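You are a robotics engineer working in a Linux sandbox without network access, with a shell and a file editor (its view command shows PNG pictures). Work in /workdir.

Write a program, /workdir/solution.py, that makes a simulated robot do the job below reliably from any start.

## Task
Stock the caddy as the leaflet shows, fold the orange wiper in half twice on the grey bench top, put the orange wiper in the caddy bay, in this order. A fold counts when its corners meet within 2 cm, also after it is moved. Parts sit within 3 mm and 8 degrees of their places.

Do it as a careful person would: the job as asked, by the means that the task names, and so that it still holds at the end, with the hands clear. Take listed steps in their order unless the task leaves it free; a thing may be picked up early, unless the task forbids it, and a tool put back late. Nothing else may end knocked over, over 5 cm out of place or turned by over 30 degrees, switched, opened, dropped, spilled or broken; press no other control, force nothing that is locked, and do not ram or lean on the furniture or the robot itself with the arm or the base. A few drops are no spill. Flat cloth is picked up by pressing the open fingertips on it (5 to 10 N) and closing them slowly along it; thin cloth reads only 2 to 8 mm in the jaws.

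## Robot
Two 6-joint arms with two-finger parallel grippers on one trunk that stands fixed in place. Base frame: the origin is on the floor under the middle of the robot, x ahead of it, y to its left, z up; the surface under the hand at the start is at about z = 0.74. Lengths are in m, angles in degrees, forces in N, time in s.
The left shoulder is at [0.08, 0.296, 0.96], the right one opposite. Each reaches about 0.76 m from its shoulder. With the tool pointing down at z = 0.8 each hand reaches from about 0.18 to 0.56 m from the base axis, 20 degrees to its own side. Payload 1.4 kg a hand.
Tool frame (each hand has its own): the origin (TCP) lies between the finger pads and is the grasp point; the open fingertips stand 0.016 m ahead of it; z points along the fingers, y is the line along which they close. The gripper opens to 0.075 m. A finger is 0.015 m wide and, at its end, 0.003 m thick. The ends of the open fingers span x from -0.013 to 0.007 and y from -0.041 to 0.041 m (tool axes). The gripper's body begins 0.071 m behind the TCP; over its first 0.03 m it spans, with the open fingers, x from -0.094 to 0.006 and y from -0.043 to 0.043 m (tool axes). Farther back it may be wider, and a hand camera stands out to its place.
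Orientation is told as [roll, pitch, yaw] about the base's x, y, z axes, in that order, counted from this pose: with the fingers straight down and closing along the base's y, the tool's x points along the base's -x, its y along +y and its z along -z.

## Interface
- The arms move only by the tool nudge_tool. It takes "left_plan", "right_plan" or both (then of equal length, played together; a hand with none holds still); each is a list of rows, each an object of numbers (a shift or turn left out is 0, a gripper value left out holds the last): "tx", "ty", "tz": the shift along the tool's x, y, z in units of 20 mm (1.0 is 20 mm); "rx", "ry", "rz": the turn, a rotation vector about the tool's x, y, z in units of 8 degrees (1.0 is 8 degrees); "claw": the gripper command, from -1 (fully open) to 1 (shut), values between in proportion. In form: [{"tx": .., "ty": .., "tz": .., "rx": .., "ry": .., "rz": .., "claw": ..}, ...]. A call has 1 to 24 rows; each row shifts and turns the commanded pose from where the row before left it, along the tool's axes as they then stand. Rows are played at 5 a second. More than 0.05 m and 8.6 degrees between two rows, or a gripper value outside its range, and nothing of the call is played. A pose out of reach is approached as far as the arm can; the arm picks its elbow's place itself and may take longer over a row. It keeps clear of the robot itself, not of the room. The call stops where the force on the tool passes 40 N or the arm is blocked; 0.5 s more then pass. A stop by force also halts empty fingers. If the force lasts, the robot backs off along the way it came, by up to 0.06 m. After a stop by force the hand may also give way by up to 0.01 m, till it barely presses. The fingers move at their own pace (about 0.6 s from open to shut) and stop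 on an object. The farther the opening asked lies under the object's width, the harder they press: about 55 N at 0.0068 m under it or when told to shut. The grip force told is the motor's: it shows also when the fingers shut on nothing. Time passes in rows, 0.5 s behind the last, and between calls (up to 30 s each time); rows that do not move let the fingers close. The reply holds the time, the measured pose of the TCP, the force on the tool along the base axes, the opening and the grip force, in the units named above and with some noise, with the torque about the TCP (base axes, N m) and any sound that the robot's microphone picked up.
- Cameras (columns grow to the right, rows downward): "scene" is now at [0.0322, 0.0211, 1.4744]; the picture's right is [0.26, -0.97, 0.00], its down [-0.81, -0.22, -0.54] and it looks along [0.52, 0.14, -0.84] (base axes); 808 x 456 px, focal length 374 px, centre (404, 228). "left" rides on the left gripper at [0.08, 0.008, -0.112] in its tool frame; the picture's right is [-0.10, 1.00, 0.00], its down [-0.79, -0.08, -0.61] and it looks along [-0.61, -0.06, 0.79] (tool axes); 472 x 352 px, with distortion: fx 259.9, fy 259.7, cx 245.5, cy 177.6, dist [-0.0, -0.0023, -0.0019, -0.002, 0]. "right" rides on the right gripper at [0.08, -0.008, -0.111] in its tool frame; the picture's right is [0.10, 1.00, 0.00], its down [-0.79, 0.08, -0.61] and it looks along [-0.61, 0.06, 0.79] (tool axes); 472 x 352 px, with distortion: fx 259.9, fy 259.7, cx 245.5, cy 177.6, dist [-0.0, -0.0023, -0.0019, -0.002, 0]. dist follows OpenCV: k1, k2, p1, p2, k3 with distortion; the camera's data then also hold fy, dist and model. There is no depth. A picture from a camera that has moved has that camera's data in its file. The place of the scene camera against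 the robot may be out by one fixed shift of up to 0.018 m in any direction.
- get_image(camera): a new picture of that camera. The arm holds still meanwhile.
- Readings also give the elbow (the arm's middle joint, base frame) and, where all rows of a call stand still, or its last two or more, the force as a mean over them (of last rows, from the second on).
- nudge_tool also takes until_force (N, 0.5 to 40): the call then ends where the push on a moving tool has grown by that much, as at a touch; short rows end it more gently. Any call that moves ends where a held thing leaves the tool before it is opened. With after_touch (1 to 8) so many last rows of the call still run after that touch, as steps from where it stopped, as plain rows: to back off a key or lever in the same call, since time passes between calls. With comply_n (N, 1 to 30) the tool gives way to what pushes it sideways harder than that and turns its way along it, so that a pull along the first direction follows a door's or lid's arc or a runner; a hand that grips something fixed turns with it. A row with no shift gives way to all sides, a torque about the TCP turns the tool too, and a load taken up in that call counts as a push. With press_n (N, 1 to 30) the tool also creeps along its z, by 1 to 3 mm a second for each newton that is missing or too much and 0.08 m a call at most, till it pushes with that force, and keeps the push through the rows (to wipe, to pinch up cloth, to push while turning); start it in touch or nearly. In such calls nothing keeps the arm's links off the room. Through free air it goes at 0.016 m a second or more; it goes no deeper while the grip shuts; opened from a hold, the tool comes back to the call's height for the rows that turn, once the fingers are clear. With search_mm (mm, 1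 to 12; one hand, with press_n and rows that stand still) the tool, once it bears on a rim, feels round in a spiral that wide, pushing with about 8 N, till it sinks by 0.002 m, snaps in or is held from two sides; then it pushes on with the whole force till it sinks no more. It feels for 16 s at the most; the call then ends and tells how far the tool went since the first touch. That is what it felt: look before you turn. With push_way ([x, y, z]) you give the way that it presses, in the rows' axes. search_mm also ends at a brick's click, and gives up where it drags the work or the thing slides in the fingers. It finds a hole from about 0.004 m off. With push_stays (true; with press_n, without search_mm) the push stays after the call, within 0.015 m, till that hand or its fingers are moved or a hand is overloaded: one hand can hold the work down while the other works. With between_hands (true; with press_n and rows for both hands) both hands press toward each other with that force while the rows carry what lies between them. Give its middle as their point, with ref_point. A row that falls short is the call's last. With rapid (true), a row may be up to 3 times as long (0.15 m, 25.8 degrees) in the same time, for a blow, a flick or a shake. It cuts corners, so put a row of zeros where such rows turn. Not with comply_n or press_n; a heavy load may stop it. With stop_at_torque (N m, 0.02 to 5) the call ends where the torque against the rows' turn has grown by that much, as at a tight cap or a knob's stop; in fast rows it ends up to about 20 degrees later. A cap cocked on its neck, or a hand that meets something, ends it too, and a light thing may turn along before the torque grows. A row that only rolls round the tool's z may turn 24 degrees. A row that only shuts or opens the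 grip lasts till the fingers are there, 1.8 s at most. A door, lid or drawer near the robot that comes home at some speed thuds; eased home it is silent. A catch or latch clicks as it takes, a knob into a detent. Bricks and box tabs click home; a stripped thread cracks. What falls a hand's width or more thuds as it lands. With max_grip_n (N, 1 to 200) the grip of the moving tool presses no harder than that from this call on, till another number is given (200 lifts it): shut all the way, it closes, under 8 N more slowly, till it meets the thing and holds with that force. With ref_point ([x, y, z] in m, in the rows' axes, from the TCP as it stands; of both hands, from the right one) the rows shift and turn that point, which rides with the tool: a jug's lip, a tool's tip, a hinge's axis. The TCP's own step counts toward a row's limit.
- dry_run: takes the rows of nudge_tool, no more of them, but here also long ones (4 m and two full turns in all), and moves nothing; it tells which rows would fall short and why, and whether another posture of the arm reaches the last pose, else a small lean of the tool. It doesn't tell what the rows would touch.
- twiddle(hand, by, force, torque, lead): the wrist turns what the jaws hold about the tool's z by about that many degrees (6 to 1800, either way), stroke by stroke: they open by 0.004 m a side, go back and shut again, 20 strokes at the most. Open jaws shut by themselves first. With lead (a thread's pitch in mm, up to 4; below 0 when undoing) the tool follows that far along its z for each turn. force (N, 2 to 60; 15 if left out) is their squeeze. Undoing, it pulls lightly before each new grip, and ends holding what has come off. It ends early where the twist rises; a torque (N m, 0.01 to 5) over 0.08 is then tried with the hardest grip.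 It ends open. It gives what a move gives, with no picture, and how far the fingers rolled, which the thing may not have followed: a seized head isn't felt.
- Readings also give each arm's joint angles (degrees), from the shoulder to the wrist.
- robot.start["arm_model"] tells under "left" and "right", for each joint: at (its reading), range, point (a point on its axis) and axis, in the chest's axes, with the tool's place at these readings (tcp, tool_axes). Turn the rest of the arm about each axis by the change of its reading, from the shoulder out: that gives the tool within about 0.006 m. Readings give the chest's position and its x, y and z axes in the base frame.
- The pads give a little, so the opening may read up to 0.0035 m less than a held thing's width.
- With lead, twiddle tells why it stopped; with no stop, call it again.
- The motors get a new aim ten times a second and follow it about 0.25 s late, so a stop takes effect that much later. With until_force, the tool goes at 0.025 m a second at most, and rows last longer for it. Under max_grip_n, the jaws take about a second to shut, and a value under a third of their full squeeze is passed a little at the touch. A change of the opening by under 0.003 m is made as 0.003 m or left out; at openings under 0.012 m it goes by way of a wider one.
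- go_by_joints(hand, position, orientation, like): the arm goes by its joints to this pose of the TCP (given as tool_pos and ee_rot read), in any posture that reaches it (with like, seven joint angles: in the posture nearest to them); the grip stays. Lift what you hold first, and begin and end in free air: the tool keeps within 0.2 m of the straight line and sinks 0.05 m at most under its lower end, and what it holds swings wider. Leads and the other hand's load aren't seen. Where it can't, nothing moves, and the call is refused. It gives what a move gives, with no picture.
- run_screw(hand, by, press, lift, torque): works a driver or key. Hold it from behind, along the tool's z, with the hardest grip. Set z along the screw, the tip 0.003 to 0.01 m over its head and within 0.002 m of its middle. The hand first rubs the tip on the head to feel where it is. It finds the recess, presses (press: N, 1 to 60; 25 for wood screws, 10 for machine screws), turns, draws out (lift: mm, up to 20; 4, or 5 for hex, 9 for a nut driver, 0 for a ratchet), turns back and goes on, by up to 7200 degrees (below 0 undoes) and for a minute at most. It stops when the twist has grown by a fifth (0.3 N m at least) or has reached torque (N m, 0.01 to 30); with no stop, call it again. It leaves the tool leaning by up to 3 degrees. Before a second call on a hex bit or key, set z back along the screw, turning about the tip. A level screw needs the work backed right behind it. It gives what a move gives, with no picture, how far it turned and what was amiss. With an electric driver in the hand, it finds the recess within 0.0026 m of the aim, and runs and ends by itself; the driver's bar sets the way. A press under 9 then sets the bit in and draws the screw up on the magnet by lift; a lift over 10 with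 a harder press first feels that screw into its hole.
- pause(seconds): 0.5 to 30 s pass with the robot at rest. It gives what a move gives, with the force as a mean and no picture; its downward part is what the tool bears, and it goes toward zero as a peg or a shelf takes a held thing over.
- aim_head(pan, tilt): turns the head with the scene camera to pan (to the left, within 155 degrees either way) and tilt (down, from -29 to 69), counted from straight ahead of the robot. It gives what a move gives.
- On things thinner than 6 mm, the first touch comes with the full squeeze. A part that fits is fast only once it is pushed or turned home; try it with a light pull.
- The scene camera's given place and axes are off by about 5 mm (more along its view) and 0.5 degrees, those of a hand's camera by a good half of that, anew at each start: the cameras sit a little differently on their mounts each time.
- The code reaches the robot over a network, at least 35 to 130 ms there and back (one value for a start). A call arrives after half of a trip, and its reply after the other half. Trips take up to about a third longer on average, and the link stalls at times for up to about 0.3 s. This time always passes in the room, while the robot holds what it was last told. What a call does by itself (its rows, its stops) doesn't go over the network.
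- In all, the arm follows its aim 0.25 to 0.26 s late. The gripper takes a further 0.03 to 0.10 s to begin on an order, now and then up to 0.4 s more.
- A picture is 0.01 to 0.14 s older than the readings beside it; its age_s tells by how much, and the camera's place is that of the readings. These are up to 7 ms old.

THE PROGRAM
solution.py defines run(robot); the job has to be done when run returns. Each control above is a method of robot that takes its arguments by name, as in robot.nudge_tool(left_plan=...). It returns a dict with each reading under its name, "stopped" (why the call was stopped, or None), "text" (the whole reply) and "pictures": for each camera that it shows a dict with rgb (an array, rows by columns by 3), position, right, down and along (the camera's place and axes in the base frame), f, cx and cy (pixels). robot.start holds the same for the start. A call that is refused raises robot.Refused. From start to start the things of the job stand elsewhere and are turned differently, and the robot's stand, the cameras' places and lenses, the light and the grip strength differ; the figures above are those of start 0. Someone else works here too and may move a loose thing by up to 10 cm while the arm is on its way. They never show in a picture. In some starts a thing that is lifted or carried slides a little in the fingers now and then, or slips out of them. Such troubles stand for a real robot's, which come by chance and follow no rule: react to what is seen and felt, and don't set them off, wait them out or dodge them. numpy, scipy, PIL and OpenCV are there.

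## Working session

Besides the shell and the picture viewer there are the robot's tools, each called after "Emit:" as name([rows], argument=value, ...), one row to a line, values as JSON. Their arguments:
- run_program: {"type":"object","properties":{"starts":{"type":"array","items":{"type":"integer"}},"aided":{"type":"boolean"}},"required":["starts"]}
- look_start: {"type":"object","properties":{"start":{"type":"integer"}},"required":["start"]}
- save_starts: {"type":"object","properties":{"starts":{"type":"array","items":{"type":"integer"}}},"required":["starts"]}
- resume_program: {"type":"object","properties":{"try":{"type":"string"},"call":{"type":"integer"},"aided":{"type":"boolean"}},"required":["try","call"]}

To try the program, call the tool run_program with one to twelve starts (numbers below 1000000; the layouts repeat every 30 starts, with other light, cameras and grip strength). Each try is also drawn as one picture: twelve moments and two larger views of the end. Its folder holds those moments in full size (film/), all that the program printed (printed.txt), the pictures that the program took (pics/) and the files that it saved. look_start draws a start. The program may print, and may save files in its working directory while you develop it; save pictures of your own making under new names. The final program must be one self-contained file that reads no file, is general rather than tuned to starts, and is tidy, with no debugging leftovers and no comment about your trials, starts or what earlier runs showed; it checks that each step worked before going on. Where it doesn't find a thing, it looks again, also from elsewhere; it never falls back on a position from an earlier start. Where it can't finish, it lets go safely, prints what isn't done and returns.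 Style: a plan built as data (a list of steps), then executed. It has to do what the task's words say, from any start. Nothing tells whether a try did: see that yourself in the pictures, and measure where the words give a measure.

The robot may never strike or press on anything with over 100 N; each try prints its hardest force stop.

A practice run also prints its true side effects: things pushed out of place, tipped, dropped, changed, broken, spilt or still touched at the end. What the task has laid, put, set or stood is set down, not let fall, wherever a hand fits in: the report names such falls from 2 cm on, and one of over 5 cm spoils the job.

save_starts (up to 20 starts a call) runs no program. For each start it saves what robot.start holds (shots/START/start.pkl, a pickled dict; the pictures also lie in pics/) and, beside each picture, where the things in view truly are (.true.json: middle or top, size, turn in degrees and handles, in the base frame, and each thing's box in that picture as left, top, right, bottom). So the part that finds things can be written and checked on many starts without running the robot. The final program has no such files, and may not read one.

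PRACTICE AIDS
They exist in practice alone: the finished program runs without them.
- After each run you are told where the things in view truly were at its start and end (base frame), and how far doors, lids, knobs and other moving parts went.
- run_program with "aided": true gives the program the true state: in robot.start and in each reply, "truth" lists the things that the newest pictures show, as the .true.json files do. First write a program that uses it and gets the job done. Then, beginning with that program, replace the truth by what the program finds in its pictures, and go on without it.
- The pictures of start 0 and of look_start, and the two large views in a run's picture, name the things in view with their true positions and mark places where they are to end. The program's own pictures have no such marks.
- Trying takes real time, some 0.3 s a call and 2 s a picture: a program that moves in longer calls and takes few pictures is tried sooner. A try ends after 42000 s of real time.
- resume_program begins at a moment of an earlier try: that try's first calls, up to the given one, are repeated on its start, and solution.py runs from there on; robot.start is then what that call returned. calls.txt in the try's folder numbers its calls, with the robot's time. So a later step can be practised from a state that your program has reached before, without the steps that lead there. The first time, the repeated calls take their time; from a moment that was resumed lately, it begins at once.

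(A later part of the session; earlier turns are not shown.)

Emit:
run_program(starts=[25,10], aided=true)

```text
start 25: the program ran to its end; ended at 90 s after 49 calls; force stops 0; side effects: none; picture: runs/033_start25/film.png
truly, at the start (base frame, m): oil bottle middle [0.507, 0.265, 0.784], turned -85.0 degrees; spirit bottle middle [0.41, 0.229, 0.778], turned -69.0 degrees; grease pot middle [0.462, 0.385, 0.764], turned 4.0 degrees; polish bottle middle [0.58, 0.252, 0.774], turned -128.0 degrees; swab tube middle [0.555, 0.142, 0.78], turned 46.0 degrees; brass brush middle [0.453, 0.217, 0.781], turned -90.0 degrees; go gauge middle [0.301, 0.254, 0.773], turned -85.0 degrees; loupe middle [0.197, 0.29, 0.761], turned 62.0 degrees; no-go gauge middle [0.254, 0.328, 0.773], turned -67.0 degrees; bristle brush middle [0.225, 0.215, 0.781], turned -93.0 degrees; orange wiper middle [0.373, -0.197, 0.763], its own corners [[0.375, -0.222, 0.741], [0.304, -0.263, 0.741], [0.411, -0.177, 0.748], [0.425, -0.092, 0.741]], 23% lying open; grey bench top top [0.498, -0.16, 0.74], turned -90.0 degrees; caddy bay top [0.298, 0.055, 0.744], turned -90.0 degrees; care caddy middle [0.348, 0.055, 0.752], turned -90.0 degrees; leaflet middle [0.707, -0.02, 0.873], turned -88.0 degrees
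truly, at the end (base frame, m): oil bottle middle [0.507, 0.265, 0.784], turned -85.0 degrees; spirit bottle middle [0.41, 0.229, 0.778], turned -69.0 degrees; grease pot middle [0.462, 0.385, 0.764], turned 4.0 degrees; polish bottle middle [0.58, 0.252, 0.774], turned -128.0 degrees; swab tube middle [0.555, 0.142, 0.78], turned 46.0 degrees; brass brush middle [0.453, 0.217, 0.781], turned -90.0 degrees; go gauge middle [0.301, 0.254, 0.773], turned -85.0 degrees; loupe middle [0.197, 0.29, 0.761], turned 62.0 degrees; no-go gauge middle [0.254, 0.328, 0.773], turned -67.0 degrees; bristle brush middle [0.225, 0.215, 0.781], turned -93.0 degrees; orange wiper middle [0.373, -0.197, 0.763], its own corners [[0.375, -0.222, 0.741], [0.304, -0.263, 0.741], [0.411, -0.177, 0.748], [0.425, -0.092, 0.741]], 23% lying open; grey bench top top [0.498, -0.16, 0.74], turned -90.0 degrees; caddy bay top [0.298, 0.055, 0.744], turned -90.0 degrees

start 10: the program ran to its end; ended at 84 s after 49 calls; force stops 0; side effects: none; picture: runs/033_start10/film.png
truly, at the start (base frame, m): oil bottle middle [0.657, 0.218, 0.784], turned -141.0 degrees; spirit bottle middle [0.432, 0.379, 0.778], turned 60.0 degrees; grease pot middle [0.621, 0.282, 0.764], turned 175.0 degrees; polish bottle middle [0.462, 0.266, 0.774], turned -141.0 degrees; brass brush middle [0.516, 0.292, 0.781], turned -58.0 degrees; go gauge middle [0.35, 0.187, 0.773], turned -100.0 degrees; loupe middle [0.541, 0.198, 0.761], turned 136.0 degrees; no-go gauge middle [0.447, 0.313, 0.773], turned -69.0 degrees; bristle brush middle [0.448, 0.192, 0.781], turned -62.0 degrees; orange wiper middle [0.545, -0.233, 0.762], its own corners [[0.55, -0.249, 0.741], [0.5, -0.331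, 0.749], [0.569, -0.22, 0.741], [0.552, -0.126, 0.741]], 21% lying open; grey bench top top [0.648, -0.16, 0.74], turned -90.0 degrees; caddy bay top [0.448, 0.055, 0.744], turned -90.0 degrees; care caddy middle [0.498, 0.055, 0.752], turned -90.0 degrees
truly, at the end (base frame, m): oil bottle middle [0.657, 0.218, 0.784], turned -141.0 degrees; spirit bottle middle [0.432, 0.379, 0.778], turned 60.0 degrees; grease pot middle [0.621, 0.282, 0.764], turned 175.0 degrees; polish bottle middle [0.462, 0.266, 0.774], turned -141.0 degrees; swab tube middle [0.716, 0.376, 0.78], turned 49.0 degrees; brass brush middle [0.516, 0.292, 0.781], turned -58.0 degrees; go gauge middle [0.35, 0.187, 0.773], turned -100.0 degrees; loupe middle [0.541, 0.198, 0.761], turned 136.0 degrees; no-go gauge middle [0.447, 0.313, 0.773], turned -69.0 degrees; bristle brush middle [0.448, 0.192, 0.781], turned -62.0 degrees; orange wiper middle [0.545, -0.233, 0.762], its own corners [[0.55, -0.249, 0.741], [0.5, -0.331, 0.749], [0.569, -0.22, 0.741], [0.552, -0.126, 0.741]], 21% lying open; grey bench top top [0.648, -0.16, 0.74], turned -90.0 degrees; caddy bay top [0.448, 0.055, 0.744], turned -90.0 degrees
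```

```bash
cd /workdir; cat runs/033_start*/log.txt | grep -v "track .* [0-9]\{1,2\}\.[0-9]$" | cut -c1-330
```

```text
[80s c49 t83.8] cal 0.65 [0.4974 0.0537] 0.29 {'left': [0.0, 0.2, 0.0, -2.5, -0.1, -1.0, -13.4, 0.2, 1.0, 0.0, -0.9, 0.2, -0.3, -5.4, 0.1, 0.2, 0.1], 'right': [0.0, -0.1, 0.2, -2.5, -0.8, -3.2, -11.5, -0.4, -1.2, 0.0, -1.0, 3.5, -1.1, 3.8, -0.2, 0.0, -0.0]}
[81s c49 t83.8] [0.498, 0.055, 0.752] [ 0.0021  0.0084  0.0001 -0.0068  0.0016  0.0023]
[84s c49 t90.2] cal 0.62 [0.3476 0.0546] 0.16 {'left': [0.1, -0.0, 0.6, -3.9, 1.0, -1.1, -16.6, -2.1, 2.8, -0.2, -0.9, -0.5, -1.4, -5.0, 0.3, 0.1, 0.1], 'right': [-0.0, 0.1, 0.4, 3.1, -2.0, -3.0, 13.7, -3.7, -2.8, -0.0, -0.9, -0.2, 0.4, -2.3, -0.1, 0.0, -0.1]}
[84s c49 t90.2] [0.348, 0.055, 0.752] [ 0.0073  0.0068 -0.0048 -0.0031  0.0029  0.0014]
```

```bash
cd /workdir/dev; python3 - <<'E'
s=open('dbg.py').read()
a=s.index('def mine'); b=s.index('def W(')
s=s[:a]+'def mine(points): return np.array(points)\n'+s[b:]
s+='''def FE(tag):
    c=W(tag)
    if c is None: return
    d=lambda i,j:np.linalg.norm(c[i]-c[j]); dbg(tag,'fold1 err',np.round(min([d(0,1),d(2,3)],[d(0,3),d(1,2)],key=max),4),'all',round(max(d(i,j) for i in range(4) for j in range(i)),4))
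def survey(rig,tag):
    o=Outline(rig.look('scene')); dbg(tag,round(o.area,4),[(np.round(c.point[:2],3).tolist(),round(c.angle),c.lengths.tolist(),round(float(c.blunt),3)) for c in o.corners]); FE(tag); return o
'''
open('dbg.py','w').write(s)
E
cat > c12lib.py <<'E'
def press_close(rig,h,shift,force=8):
    arm=rig.arms[h]; o0=arm.opening
    for _ in range(3):
        if not rig.sweep({h:shift*arm.opening/o0},arm.opening,0,press_n=force,push_way=(-arm.read[2,:3]).tolist()): break
def hem_at(o,p,inward,half=0.018):
    along=np.cross(UP,inward); offs=[]
    for s in (-half,half):
        d=o.points-p-s*along; m=(np.abs(d@along)<0.004)&(np.abs(d@inward)<0.03)&o.sure
        offs.append(np.median(d[m]@inward) if m.any() else np.nan)
    return np.array(offs)
def quad(o,heading):
    return {h:[o.corner_near(o.farthest(heading+SIDE[h]*a)) for a in (45,135)] for h in SIDE}
def ridge(rig,room,o,bias,insets,turn,end,toward,hover=0.09):
    q=quad(o,0)
    def pinch(h,seen,a,b):
        w=unit(a-b); inward=level(heading_of(w)-90*SIDE[h]); p=(a+b)/2+w*bias; offs=hem_at(seen,p,inward); dbg('hem',h,a,b,round(np.linalg.norm(a-b),4),offs)
        return p+inward*(np.nanmax(np.r_[offs,-0.01])+insets[h])
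    P={h:pinch(h,o,*q[h]) for h in SIDE}; across=P['left']-P['right']
    motion=taking(P['left'],turn+90-heading_of(across),end)
    holds=choose_holds(room,{h:pinches_along(P[h],q[h][0]-q[h][1]) for h in SIDE},motion)
    def adjust(h,seen):
        a,b=[seen.corner_near(p) for p in q[h]]; return taking(P[h],0,pinch(h,seen,a,b))
    dbg(take_holds(rig,room,holds,adjust,hover)); rig.look('left'); rig.look('right')
    ends=lay_wiper(rig,room,{h:k.end for h,k in holds.items()},toward,0.14,drag=0.05)
    rig.look('scene'); FE('laid'); dbg(tips(rig)); rig.look('left'); rig.look('right')
    let_go(rig,room,SIDE,0.02)
E
cat c12lib.py > c12.py; cat >> c12.py <<'E'
def run(robot):
    rig,caddy=dev_setup(robot,park=False); room=dev_room(caddy); cx,cy=caddy[:2,3]
    o=survey(rig,'flat')
    ridge(rig,room,o,-0.012,dict(left=0.009,right=0.009),90,np.array([0.27,cy-0.15,WIPER_Z]),90)
    o=survey(rig,'fold1')
    ridge(rig,room,o,0.006,dict(left=0.007,right=0.005),0,np.array([0.30,cy-0.15,WIPER_Z]),180)
    survey(rig,'fold2')
E
python3 build.py c12.py 25
```

```text
(no output)
```

Emit:
resume_program(try="025_start25", call=95, aided=true)

```text
start 25: the program ran to its end; ended at 231 s after 28 calls; force stops 0; side effects: none; picture: runs/034_start25/film.png
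truly, at the start (base frame, m): oil bottle middle [0.507, 0.265, 0.784], turned -85.0 degrees; spirit bottle middle [0.41, 0.229, 0.778], turned -69.0 degrees; grease pot middle [0.462, 0.385, 0.764], turned 4.0 degrees; polish bottle middle [0.58, 0.252, 0.774], turned -128.0 degrees; swab tube middle [0.555, 0.142, 0.78], turned 46.0 degrees; brass brush middle [0.453, 0.217, 0.781], turned -90.0 degrees; go gauge middle [0.301, 0.254, 0.773], turned -85.0 degrees; loupe middle [0.197, 0.29, 0.761], turned 62.0 degrees; no-go gauge middle [0.254, 0.328, 0.773], turned -67.0 degrees; bristle brush middle [0.225, 0.215, 0.781], turned -93.0 degrees; orange wiper middle [0.373, -0.197, 0.763], its own corners [[0.375, -0.222, 0.741], [0.304, -0.263, 0.741], [0.411, -0.177, 0.748], [0.425, -0.092, 0.741]], 23% lying open; grey bench top top [0.498, -0.16, 0.74], turned -90.0 degrees; caddy bay top [0.298, 0.055, 0.744], turned -90.0 degrees; care caddy middle [0.348, 0.055, 0.752], turned -90.0 degrees; leaflet middle [0.707, -0.02, 0.873], turned -88.0 degrees
truly, at the end (base frame, m): oil bottle middle [0.507, 0.265, 0.784], turned -85.0 degrees; spirit bottle middle [0.41, 0.229, 0.778], turned -69.0 degrees; polish bottle middle [0.58, 0.252, 0.774], turned -128.0 degrees; swab tube middle [0.555, 0.142, 0.78], turned 46.0 degrees; go gauge middle [0.301, 0.254, 0.773], turned -85.0 degrees; loupe middle [0.197, 0.29, 0.761], turned 62.0 degrees; bristle brush middle [0.225, 0.215, 0.781], turned -93.0 degrees; orange wiper middle [0.397, -0.157, 0.743], its own corners [[0.248, -0.21, 0.748], [0.253, -0.241, 0.741], [0.546, -0.229, 0.745], [0.541, -0.212, 0.745]], 53% lying open; grey bench top top [0.498, -0.16, 0.74], turned -90.0 degrees; caddy bay top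 [0.298, 0.055, 0.744], turned -90.0 degrees; care caddy middle [0.348, 0.055, 0.752], turned -90.0 degrees; leaflet middle [0.707, -0.02, 0.873], turned -88.0 degrees
```

```bash
cd /workdir/dev; C=300 ./L.sh $(ls ../runs | tail -1) 5
```

```text
[c1 t182.5] flat 0.0848 [([0.268, -0.387], 97, [0.204, 0.22], 0.003), ([0.547, -0.365], 86, [0.288, 0.156], 0.004), ([0.522, -0.074], 95, [0.292, 0.292], 0.002), ([0.231, -0.095], 89, [0.248, 0.292], 0.003)]
[c1 t182.5] wiper flat [[0.233, -0.096, 0.744], [0.525, -0.072, 0.743], [0.549, -0.362, 0.741], [0.271, -0.386, 0.741]] 0.96 0.758 sides [0.292 0.293 0.291 0.279]
[c1 t182.5] flat fold1 err [0.2925 0.291 ] all 0.4131
[c1 t182.5] hem left [ 0.5222 -0.0741  0.742 ] [ 0.2309 -0.0948  0.742 ] 0.292 [ 0.0004 -0.    ]
[c1 t182.5] hem right [ 0.5469 -0.3648  0.742 ] [ 0.2676 -0.3871  0.742 ] 0.2802 [0.0128 0.0081]
[c1 t182.5] chosen [((24.4), -86, ([ 0.3652, -0.0947,  0.742 ]), [10, 30]), ((2.8), -85, ([ 0.3935, -0.3552,  0.742 ]), [0, 25])]
[c3 t188.8] hem left [ 0.5238 -0.0737  0.742 ] [ 0.2282 -0.0963  0.742 ] 0.2965 [0.0001 0.0015]
[c4 t188.8] hem right [ 0.5527 -0.3624  0.742 ] [ 0.2692 -0.3868  0.742 ] 0.2845 [0.0128 0.0082]
[c9 t194.8] touch left [ 0.0012 -0.0066  0.0017] [ 0.   0.  -0.3]
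[c10 t196.4] touch right [ 0.003  -0.0006  0.    ] [-0.1  0.5  0.1]
[c11 t201.6] pinched left [ 0.0027 -0.0093  0.0002] [-0.97  1.    6.21] 0.0019
[c13 t207.2] pinched right [ 0.0034  0.0008 -0.0019] [-1.83 -0.55  7.78] 0.0022
[c15 t208.5] {'left': 0.0019, 'right': 0.0022}
[c19 t214.0] wiper hanging [[0.251, -0.316, 0.803], [0.25, -0.294, 0.766], [0.537, -0.293, 0.764], [0.536, -0.296, 0.795]] 0.11 0.926 sides [0.286 0.043 0.287 0.031]
[c21 t219.1] wiper laid [[0.248, -0.211, 0.748], [0.253, -0.241, 0.741], [0.547, -0.229, 0.744], [0.541, -0.213, 0.744]] 0.5 0.782 sides [0.293 0.031 0.294 0.017]
[c21 t219.1] laid fold1 err [0.0312 0.0171] all 0.2996
[c21 t219.1] {'left': ([ 0.2656, -0.0989,  0.7661]), 'right': ([ 0.5251, -0.1   ,  0.7624])}
[c26 t224.9] fold1 0.0457 [([0.251, -0.242], 97, [0.296, 0.16], 0.003), ([0.545, -0.229], 91, [0.124, 0.292], 0.002), ([0.547, -0.085], 81, [0.308, 0.06], 0.003), ([0.246, -0.079], 86, [0.16, 0.304], 0.004)]
[c26 t224.9] wiper fold1 [[0.248, -0.21, 0.748], [0.253, -0.241, 0.741], [0.546, -0.229, 0.745], [0.541, -0.212, 0.745]] 0.53 0.758 sides [0.293 0.032 0.293 0.018]
[c26 t224.9] fold1 fold1 err [0.0322 0.0177] all 0.2986
[c26 t224.9] hem left [ 0.5472 -0.0846  0.742 ] [ 0.2459 -0.079   0.742 ] 0.3014 [0.0054 0.0057]
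[c26 t224.9] hem right [ 0.5452 -0.2295  0.742 ] [ 0.2513 -0.2423  0.742 ] 0.2942 [-0.0033 -0.0036]
[c26 t224.9] chosen [((21.8), -91, ([ 0.4023, -0.0947,  0.742 ]), [25, 50]), ((6.2), 93, ([ 0.4042, -0.2339,  0.742 ]), [40, 10])]
[c28 t230.8] idge(rig,room,o,0.006,dict(left=0.007,right=0.005),0,np.([0.30,cy-0.15,WIPER_Z]),180)
  File "solution.py", line 1614, in ridge
    dbg(take_holds(rig,room,holds,adjust,hover)); rig.look('left'); rig.look('right')
        ~~~~~~~~~~^^^^^^^^^^^^^^^^^^^^^^^^^^^^^
  File "solution.py", line 1447, in take_holds
    poses = {hand: adjust(hand, Outline(rig.look(hand))) @ hold.start for hand, hold in holds.items()}
                   ~~~~~~^^^^^^^^^^^^^^^^^^^^^^^^^^^^^^^
  File "solution.py", line 1613, in adjust
    a,b=[seen.corner_near(p) for p in q[h]]; return taking(P[h],0,pinch(h,seen,a,b))
         ~~~~~~~~~~~~~~~~^^^
  File "solution.py", line 1323, in corner_near
    raise Trouble("a corner of the wiper is not where it was")
<run_path>.Trouble: a corner of the wiper is not where it was
```

View /workdir/view/v.png

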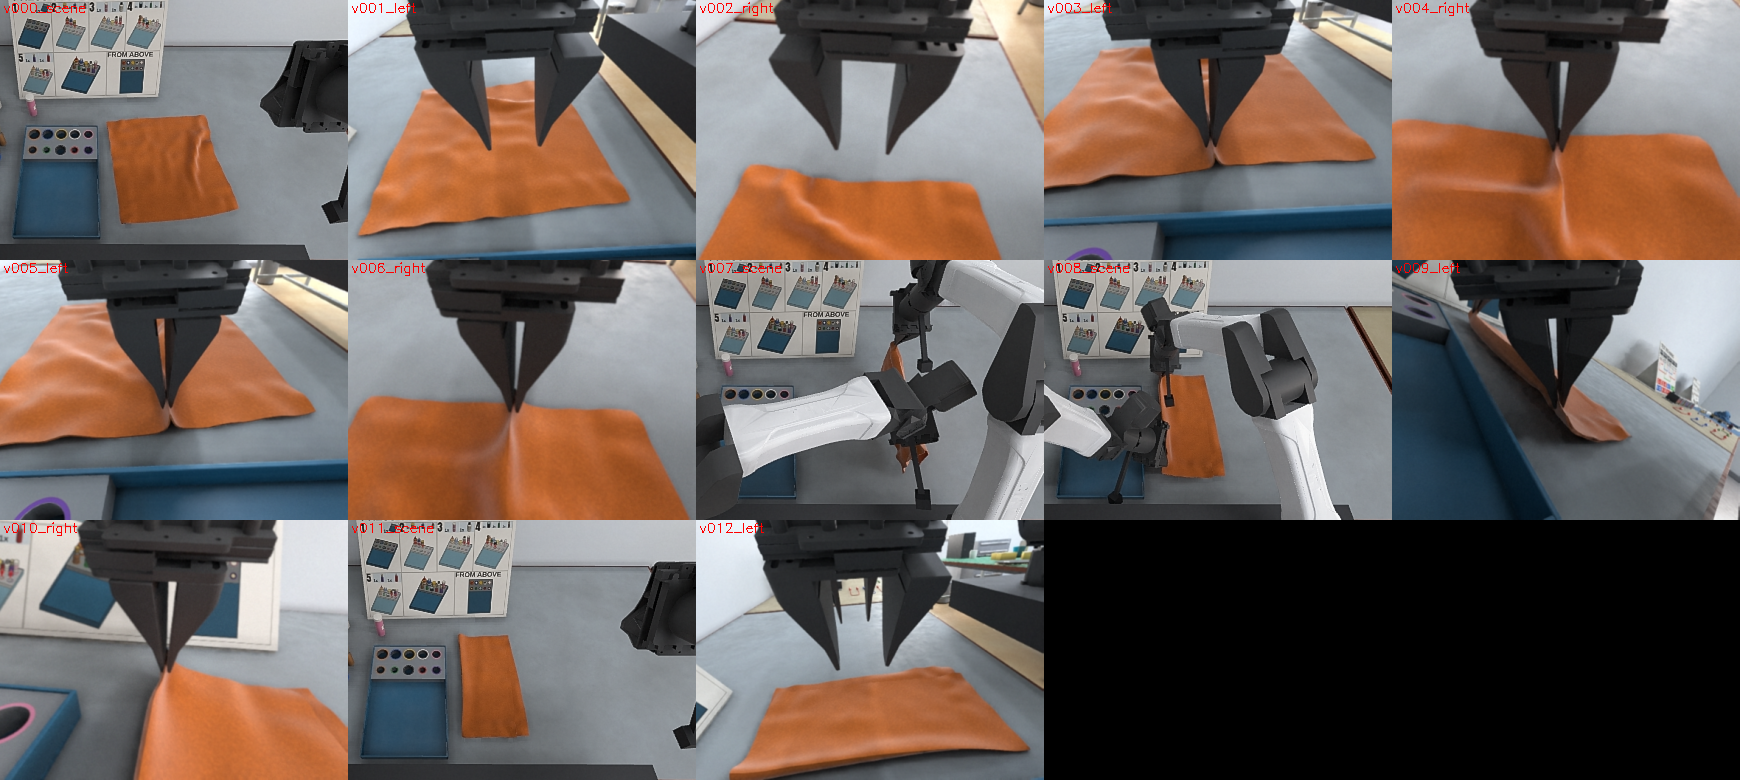

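```bash
cd /workdir/dev; cat > t1.py <<'E'
from lib import *
import glob
for f in sorted(glob.glob('../runs/034_start25/v*.pkl'))[:7]:
    v=load_view(f); print(f[-14:],v.truth['orange wiper']['own_corners'],v.truth['orange wiper']['top_z'], None if v.tool is None else (tip_of(v.tool),v.opening))
ims=[]
for n in ('v003_left','v009_left','v012_left'):
    v=load_view(f'../runs/034_start25/{n}.pkl'); ims.append(cv2.resize(v.rgb[:230,60:420],None,fx=2,fy=2,interpolation=cv2.INTER_CUBIC).clip(0,255).astype(np.uint8)[::-1,::-1,::-1])
v=load_view('../runs/034_start25/v011_scene.pkl'); ims.append(cv2.resize(v.rgb[195:349,385:540],(460,460),interpolation=cv2.INTER_CUBIC).clip(0,255).astype(np.uint8)[...,::-1])
cv2.imwrite('../view/v.png',np.vstack([np.hstack(ims[:2]),np.hstack([ims[2],ims[3],np.zeros((460,260,3),np.uint8)])]))
E
python3 t1.py; grep -n "c[4-9] \|c1[0-5] " ../runs/034_start25/moves.txt | cut -c1-200
```

```text
v000_scene.pkl [[0.233, -0.096, 0.744], [0.525, -0.072, 0.743], [0.549, -0.362, 0.741], [0.271, -0.386, 0.741]] 0.758 None
/v001_left.pkl [[0.233, -0.096, 0.744], [0.525, -0.072, 0.743], [0.549, -0.362, 0.741], [0.271, -0.386, 0.741]] 0.758 (array([ 0.3605, -0.0941,  0.8397]), 0.0365)
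v002_right.pkl [[0.233, -0.096, 0.744], [0.525, -0.072, 0.743], [0.549, -0.362, 0.741], [0.271, -0.386, 0.741]] 0.758 (array([ 0.3969, -0.3534,  0.8381]), 0.0365)
/v003_left.pkl [[0.251, -0.089, 0.743], [0.509, -0.068, 0.742], [0.553, -0.356, 0.741], [0.269, -0.382, 0.741]] 0.757 (array([ 0.3675, -0.1057,  0.7422]), 0.0019)
v004_right.pkl [[0.251, -0.092, 0.743], [0.509, -0.068, 0.742], [0.545, -0.358, 0.741], [0.289, -0.384, 0.741]] 0.758 (array([ 0.4006, -0.3532,  0.7401]), 0.0022)
/v005_left.pkl [[0.247, -0.094, 0.744], [0.508, -0.069, 0.742], [0.541, -0.356, 0.741], [0.291, -0.383, 0.741]] 0.78 (array([ 0.3626, -0.0991,  0.7492]), 0.0019)
v006_right.pkl [[0.247, -0.094, 0.744], [0.508, -0.069, 0.742], [0.541, -0.356, 0.741], [0.291, -0.383, 0.741]] 0.78 (array([ 0.3971, -0.3524,  0.7673]), 0.0022)
3:c5 t190.8 left at [ 0.3604 -0.1022  0.7792] lag [  4.6   1.6 -10.1] 1.1 F [0.3 0.3 0.3] open 0.0365 {} None []
4:c5 t190.8 right at [ 0.4024 -0.3548  0.7743] lag [-5.4  0.  -6.6] 1.2 F [ 0.6 -1.  -0.1] open 0.0365 {} None []
5:c6 t191.5 left at [ 0.3593 -0.1003  0.7641] lag [ 8.7  0.4 -5.5] 1.0 F [-1.9  1.8 -0.1] open 0.0365 {} None []
6:c6 t191.5 right at [ 0.3969 -0.3543  0.7672] lag [-5.5 -0.3 -5.7] 1.1 F [0.6 0.1 0. ] open 0.0365 {} None []
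7:c7 t192.3 left at [ 0.3613 -0.1013  0.7635] lag [10.4 -0.5 -0.1] 1.2 F [ 0.4 -0.8 -0.4] open 0.0365 {} None []
8:c8 t193.1 left at [ 0.3633 -0.1027  0.768 ] lag [9.9 0.  0.8] 1.2 F [0.3 1.6 0. ] open 0.0365 {} None []
9:c9 t194.8 left at [ 0.3661 -0.1068  0.7608] lag [  7.2   4.2 -21.7] 1.4 F [ 0.   0.  -0.3] open 0.0365 {'until_force': 3} stopped in row 6 (left hand): the force on the tool changed by as much as wa
10:c10 t196.4 right at [ 0.4    -0.3548  0.758 ] lag [ -8.6   0.4 -26.7] 1.8 F [-0.1  0.5  0.1] open 0.0365 {'until_force': 3} stopped in row 5 (right hand): the force on the tool changed by as much a
11:c11 t201.6 left at [ 0.3675 -0.1093  0.7593] lag [0. 0. 0.] 0.0 F [-0.97  1.    6.21] open 0.0019 {} None []
12:c13 t207.2 right at [ 0.4004 -0.3533  0.7561] lag [0. 0. 0.] 0.0 F [-1.83 -0.55  7.78] open 0.0022 {} None []
13:c15 t208.5 left at [ 0.3629 -0.1032  0.7662] lag [ 4.7 -6.1 37.6] 1.7 F [ 1.3 -1.1 -0.3] open 0.0019 {} None []
14:c15 t208.5 right at [ 0.3971 -0.3526  0.7833] lag [ 3.1 -1.6 17.9] 0.6 F [-0.4 -0.3 -0.1] open 0.0022 {} None []
```

View /workdir/view/v.png

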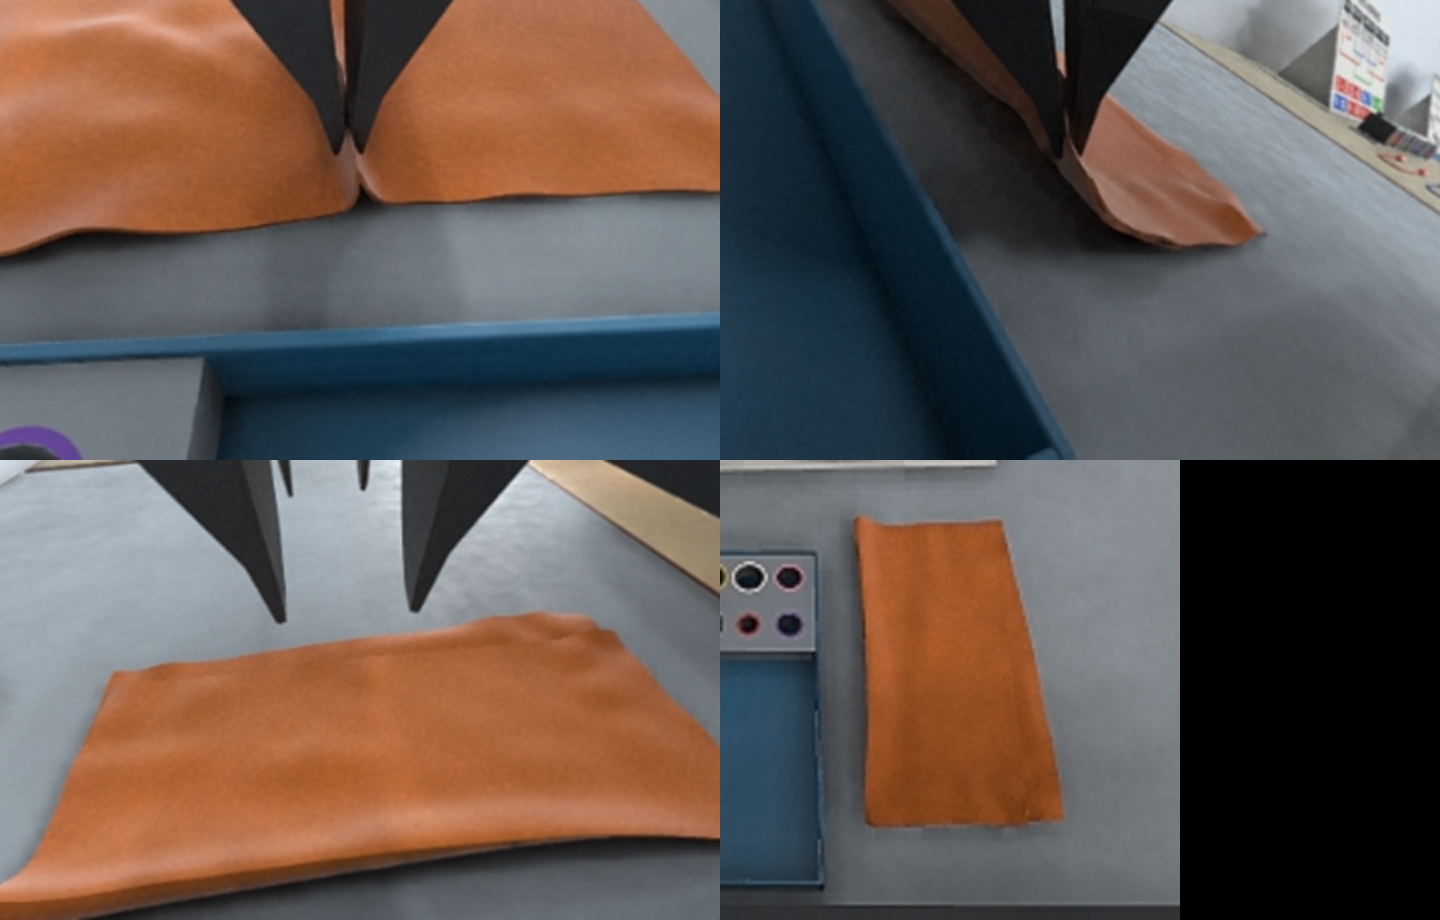

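```bash
cd /workdir/dev
cat >> c12lib.py <<'E'
def scoop_pose(room,h,edge,inward,inset,outside,roll,z=WIPER_Z,lean=None):
    way=level(inward); opening=inset+outside
    opts=[(c,p,hd) for hd in (inward-90,inward+90) for c,p in pinch_poses(room,h,Pinch(at_height(edge+way*(inset-outside)/2,z),hd,opening))]
    c,pose,hd=min(opts,key=lambda t:t[0]+(0 if lean is None else abs(np.degrees(np.arcsin(-t[1][2,0]))-lean))); sgn=np.sign(level(hd+90)@way)
    tip=tip_of(pose); R=Rotation.from_rotvec(level(hd)*roll*sgn,degrees=True).as_matrix()
    return pose_of(tip)@pose_of(np.zeros(3),R)@pose_of(-tip)@pose
def scoop(rig,room,h,edge,inward,inset,outside,roll=4,lead=0.008,force=8,lean=None,lift=0.09):
    arm=rig.arms[h]; way=level(inward); opening=inset+outside; pose=scoop_pose(room,h,edge,inward,inset,outside,roll,lean=lean)
    travel(rig,room,{h:shifted(pose,0.03*UP)},opening=opening); touch_down(rig,{h:pose}); rig.look(h); t0=tips(rig)[h]
    press_close(rig,h,way*(opening/2+lead),force); d=tips(rig)[h]-t0; dbg('scoop',h,arm.opening,'pin moved in',round(d@way-opening/2,4),d,arm.force); rig.look(h); W('scooped')
    at=at_tip(carry(arm.pose,FINGER_END),pose[:3,:3])
    rig.lift_off([h],0.045); rig.move(h,shifted(at,lift*UP+way*lift*0.5),step=0.02); rig.look(h); dbg('lifted',arm.opening,tips(rig)[h]); W('lifted')
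    return at
def unscoop(rig,room,h,at,inward,opening):
    way=level(inward); touch_down(rig,{h:at})
    rig.sweep({h:-way*(opening/2+0.006)-0.002*UP},0.003,opening); rig.look(h); W('opened')
    rig.move(h,shifted(rig.arms[h].pose,0.05*UP),step=0.02); rig.look(h); W('left')
E
cat c12lib.py > c13.py; cat >> c13.py <<'E'
def run(robot):
    rig,caddy=dev_setup(robot,park=False); room=dev_room(caddy); cx,cy=caddy[:2,3]
    o=survey(rig,'strip'); h='right'
    c=o.corner_near(o.farthest(-45)); at=scoop(rig,room,h,c,135,0.038,0.010); unscoop(rig,room,h,at,135,0.048)
    c=o.corner_near(o.farthest(135)); at=scoop(rig,room,h,c,-45,0.038,0.010); unscoop(rig,room,h,at,-45,0.048)
    c=np.array([0.41,-0.085,WIPER_Z]); at=scoop(rig,room,h,c,-90,0.03,0.008,lean=25); unscoop(rig,room,h,at,-90,0.04)
E
python3 build.py c13.py 25
```

```text
(no output)
```

Emit:
resume_program(try="034_start25", call=25, aided=true)

```text
start 25: the program ran to its end; ended at 81 s after 22 calls; force stops 0; side effects: press wiper is still touched; picture: runs/035_start25/film.png
truly, at the start (base frame, m): oil bottle middle [0.507, 0.265, 0.784], turned -85.0 degrees; spirit bottle middle [0.41, 0.229, 0.778], turned -69.0 degrees; grease pot middle [0.462, 0.385, 0.764], turned 4.0 degrees; polish bottle middle [0.58, 0.252, 0.774], turned -128.0 degrees; swab tube middle [0.555, 0.142, 0.78], turned 46.0 degrees; brass brush middle [0.453, 0.217, 0.781], turned -90.0 degrees; go gauge middle [0.301, 0.254, 0.773], turned -85.0 degrees; loupe middle [0.197, 0.29, 0.761], turned 62.0 degrees; no-go gauge middle [0.254, 0.328, 0.773], turned -67.0 degrees; bristle brush middle [0.225, 0.215, 0.781], turned -93.0 degrees; orange wiper middle [0.373, -0.197, 0.763], its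 own corners [[0.375, -0.222, 0.741], [0.304, -0.263, 0.741], [0.411, -0.177, 0.748], [0.425, -0.092, 0.741]], 23% lying open; grey bench top top [0.498, -0.16, 0.74], turned -90.0 degrees; caddy bay top [0.298, 0.055, 0.744], turned -90.0 degrees; care caddy middle [0.348, 0.055, 0.752], turned -90.0 degrees; leaflet middle [0.707, -0.02, 0.873], turned -88.0 degrees
truly, at the end (base frame, m): oil bottle middle [0.507, 0.265, 0.784], turned -85.0 degrees; spirit bottle middle [0.41, 0.229, 0.778], turned -69.0 degrees; grease pot middle [0.462, 0.385, 0.764], turned 4.0 degrees; polish bottle middle [0.58, 0.252, 0.774], turned -128.0 degrees; swab tube middle [0.555, 0.142, 0.78], turned 46.0 degrees; brass brush middle [0.453, 0.217, 0.781], turned -90.0 degrees; go gauge middle [0.301, 0.254, 0.773], turned -85.0 degrees; no-go gauge middle [0.254, 0.328, 0.773], turned -67.0 degrees; bristle brush middle [0.225, 0.215, 0.781], turned -93.0 degrees; orange wiper middle [0.4, -0.245, 0.758], its own corners [[0.306, -0.131, 0.745], [0.347, -0.299, 0.742], [0.387, -0.229, 0.741], [0.411, -0.13, 0.741]], 32% lying open; grey bench top top [0.498, -0.16, 0.74], turned -90.0 degrees; caddy bay top [0.298, 0.055, 0.744], turned -90.0 degrees; care caddy middle [0.348, 0.055, 0.752], turned -90.0 degrees; leaflet middle [0.707, -0.02, 0.873], turned -88.0 degrees
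```

```bash
cd /workdir/dev; C=200 ./L.sh $(ls ../runs | tail -1) 5 1 1; head -3 ../runs/034_start25/calls.txt | cut -c1-150;  tail -2 ../runs/034_start25/calls.txt | cut -c1-150
```

```text
[c1 t53.3] strip 0.0118 [([0.476, -0.336], 74, [0.044, 0.096], 0.01), ([0.432, -0.258], 116, [0.056, 0.068], 0.002), ([0.324, -0.175], 34, [0.156, 0.1], 0.009)]
[c1 t53.3] wiper strip [[0.306, -0.131, 0.744], [0.355, -0.301, 0.753], [0.386, -0.229, 0.741], [0.416, -0.128, 0.741]] 0.29 0.829 sides [0.11  0.177 0.079 0.105]
[c1 t53.3] strip fold1 err [0.1101 0.0793] all 0.1838
[c5 t60.1] touch right [-0.0008 -0.0004 -0.0001] [0.4 0.6 0.7]
[c7 t64.3] scoop right 0.0 pin moved in -0.0182 [-0.0026  0.0056 -0.0036] [ 2.24 -2.15  8.7 ]
[c8 t64.3] wiper scooped [[0.306, -0.131, 0.744], [0.347, -0.299, 0.742], [0.387, -0.229, 0.741], [0.411, -0.13, 0.741]] 0.32 0.805 sides [0.105 0.173 0.081 0.102]
[c11 t67.0] lifted 0.0 [ 0.4328 -0.2885  0.829 ]
[c11 t67.0] wiper lifted [[0.306, -0.131, 0.744], [0.347, -0.299, 0.742], [0.387, -0.229, 0.741], [0.411, -0.13, 0.741]] 0.32 0.808 sides [0.105 0.173 0.081 0.102]
[c16 t72.4] touch right [ 0.0016 -0.0005  0.002 ] [ 0.8  0.2 -0.5]
[c18 t75.8] wiper opened [[0.306, -0.131, 0.745], [0.347, -0.299, 0.742], [0.387, -0.229, 0.741], [0.411, -0.13, 0.741]] 0.32 0.808 sides [0.105 0.173 0.081 0.102]
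[c20 t77.0] wiper left [[0.306, -0.131, 0.745], [0.347, -0.299, 0.742], [0.387, -0.229, 0.741], [0.411, -0.13, 0.741]] 0.32 0.808 sides [0.105 0.173 0.081 0.102]
[c20 t77.0] track right 9 817.8
[c22 t80.7] eback (most recent call last):
  File "solution.py", line 1644, in run
    try: _run(Rec(robot))
         ~~~~^^^^^^^^^^^^
  File "solution.py", line 1639, in run
    c=o.corner_near(o.farthest(135)); at=scoop(rig,room,h,c,-45,0.038,0.010); unscoop(rig,room,h,at,-45,0.048)
                                         ~~~~~^^^^^^^^^^^^^^^^^^^^^^^^^^^^^^
  File "solution.py", line 1626, in scoop
    travel(rig,room,{h:shifted(pose,0.03*UP)},opening=opening); touch_down(rig,{h:pose}); rig.look(h); t0=tips(rig)[h]
  File "solution.py", line 1231, in travel
    follow(rig, room, ways, free_end=False, **options)
  File "solution.py", line 1200, in follow
    raise Trouble(f"a move was cut short ({stopped or 'out of reach'})")
<run_path>.Trouble: a move was cut short (out of reach)

1 2.2 s nudge_tool
2 3.4 s aim_head
3 3.5 s get_image
122 230.8 s nudge_tool
123 230.8 s get_image
```

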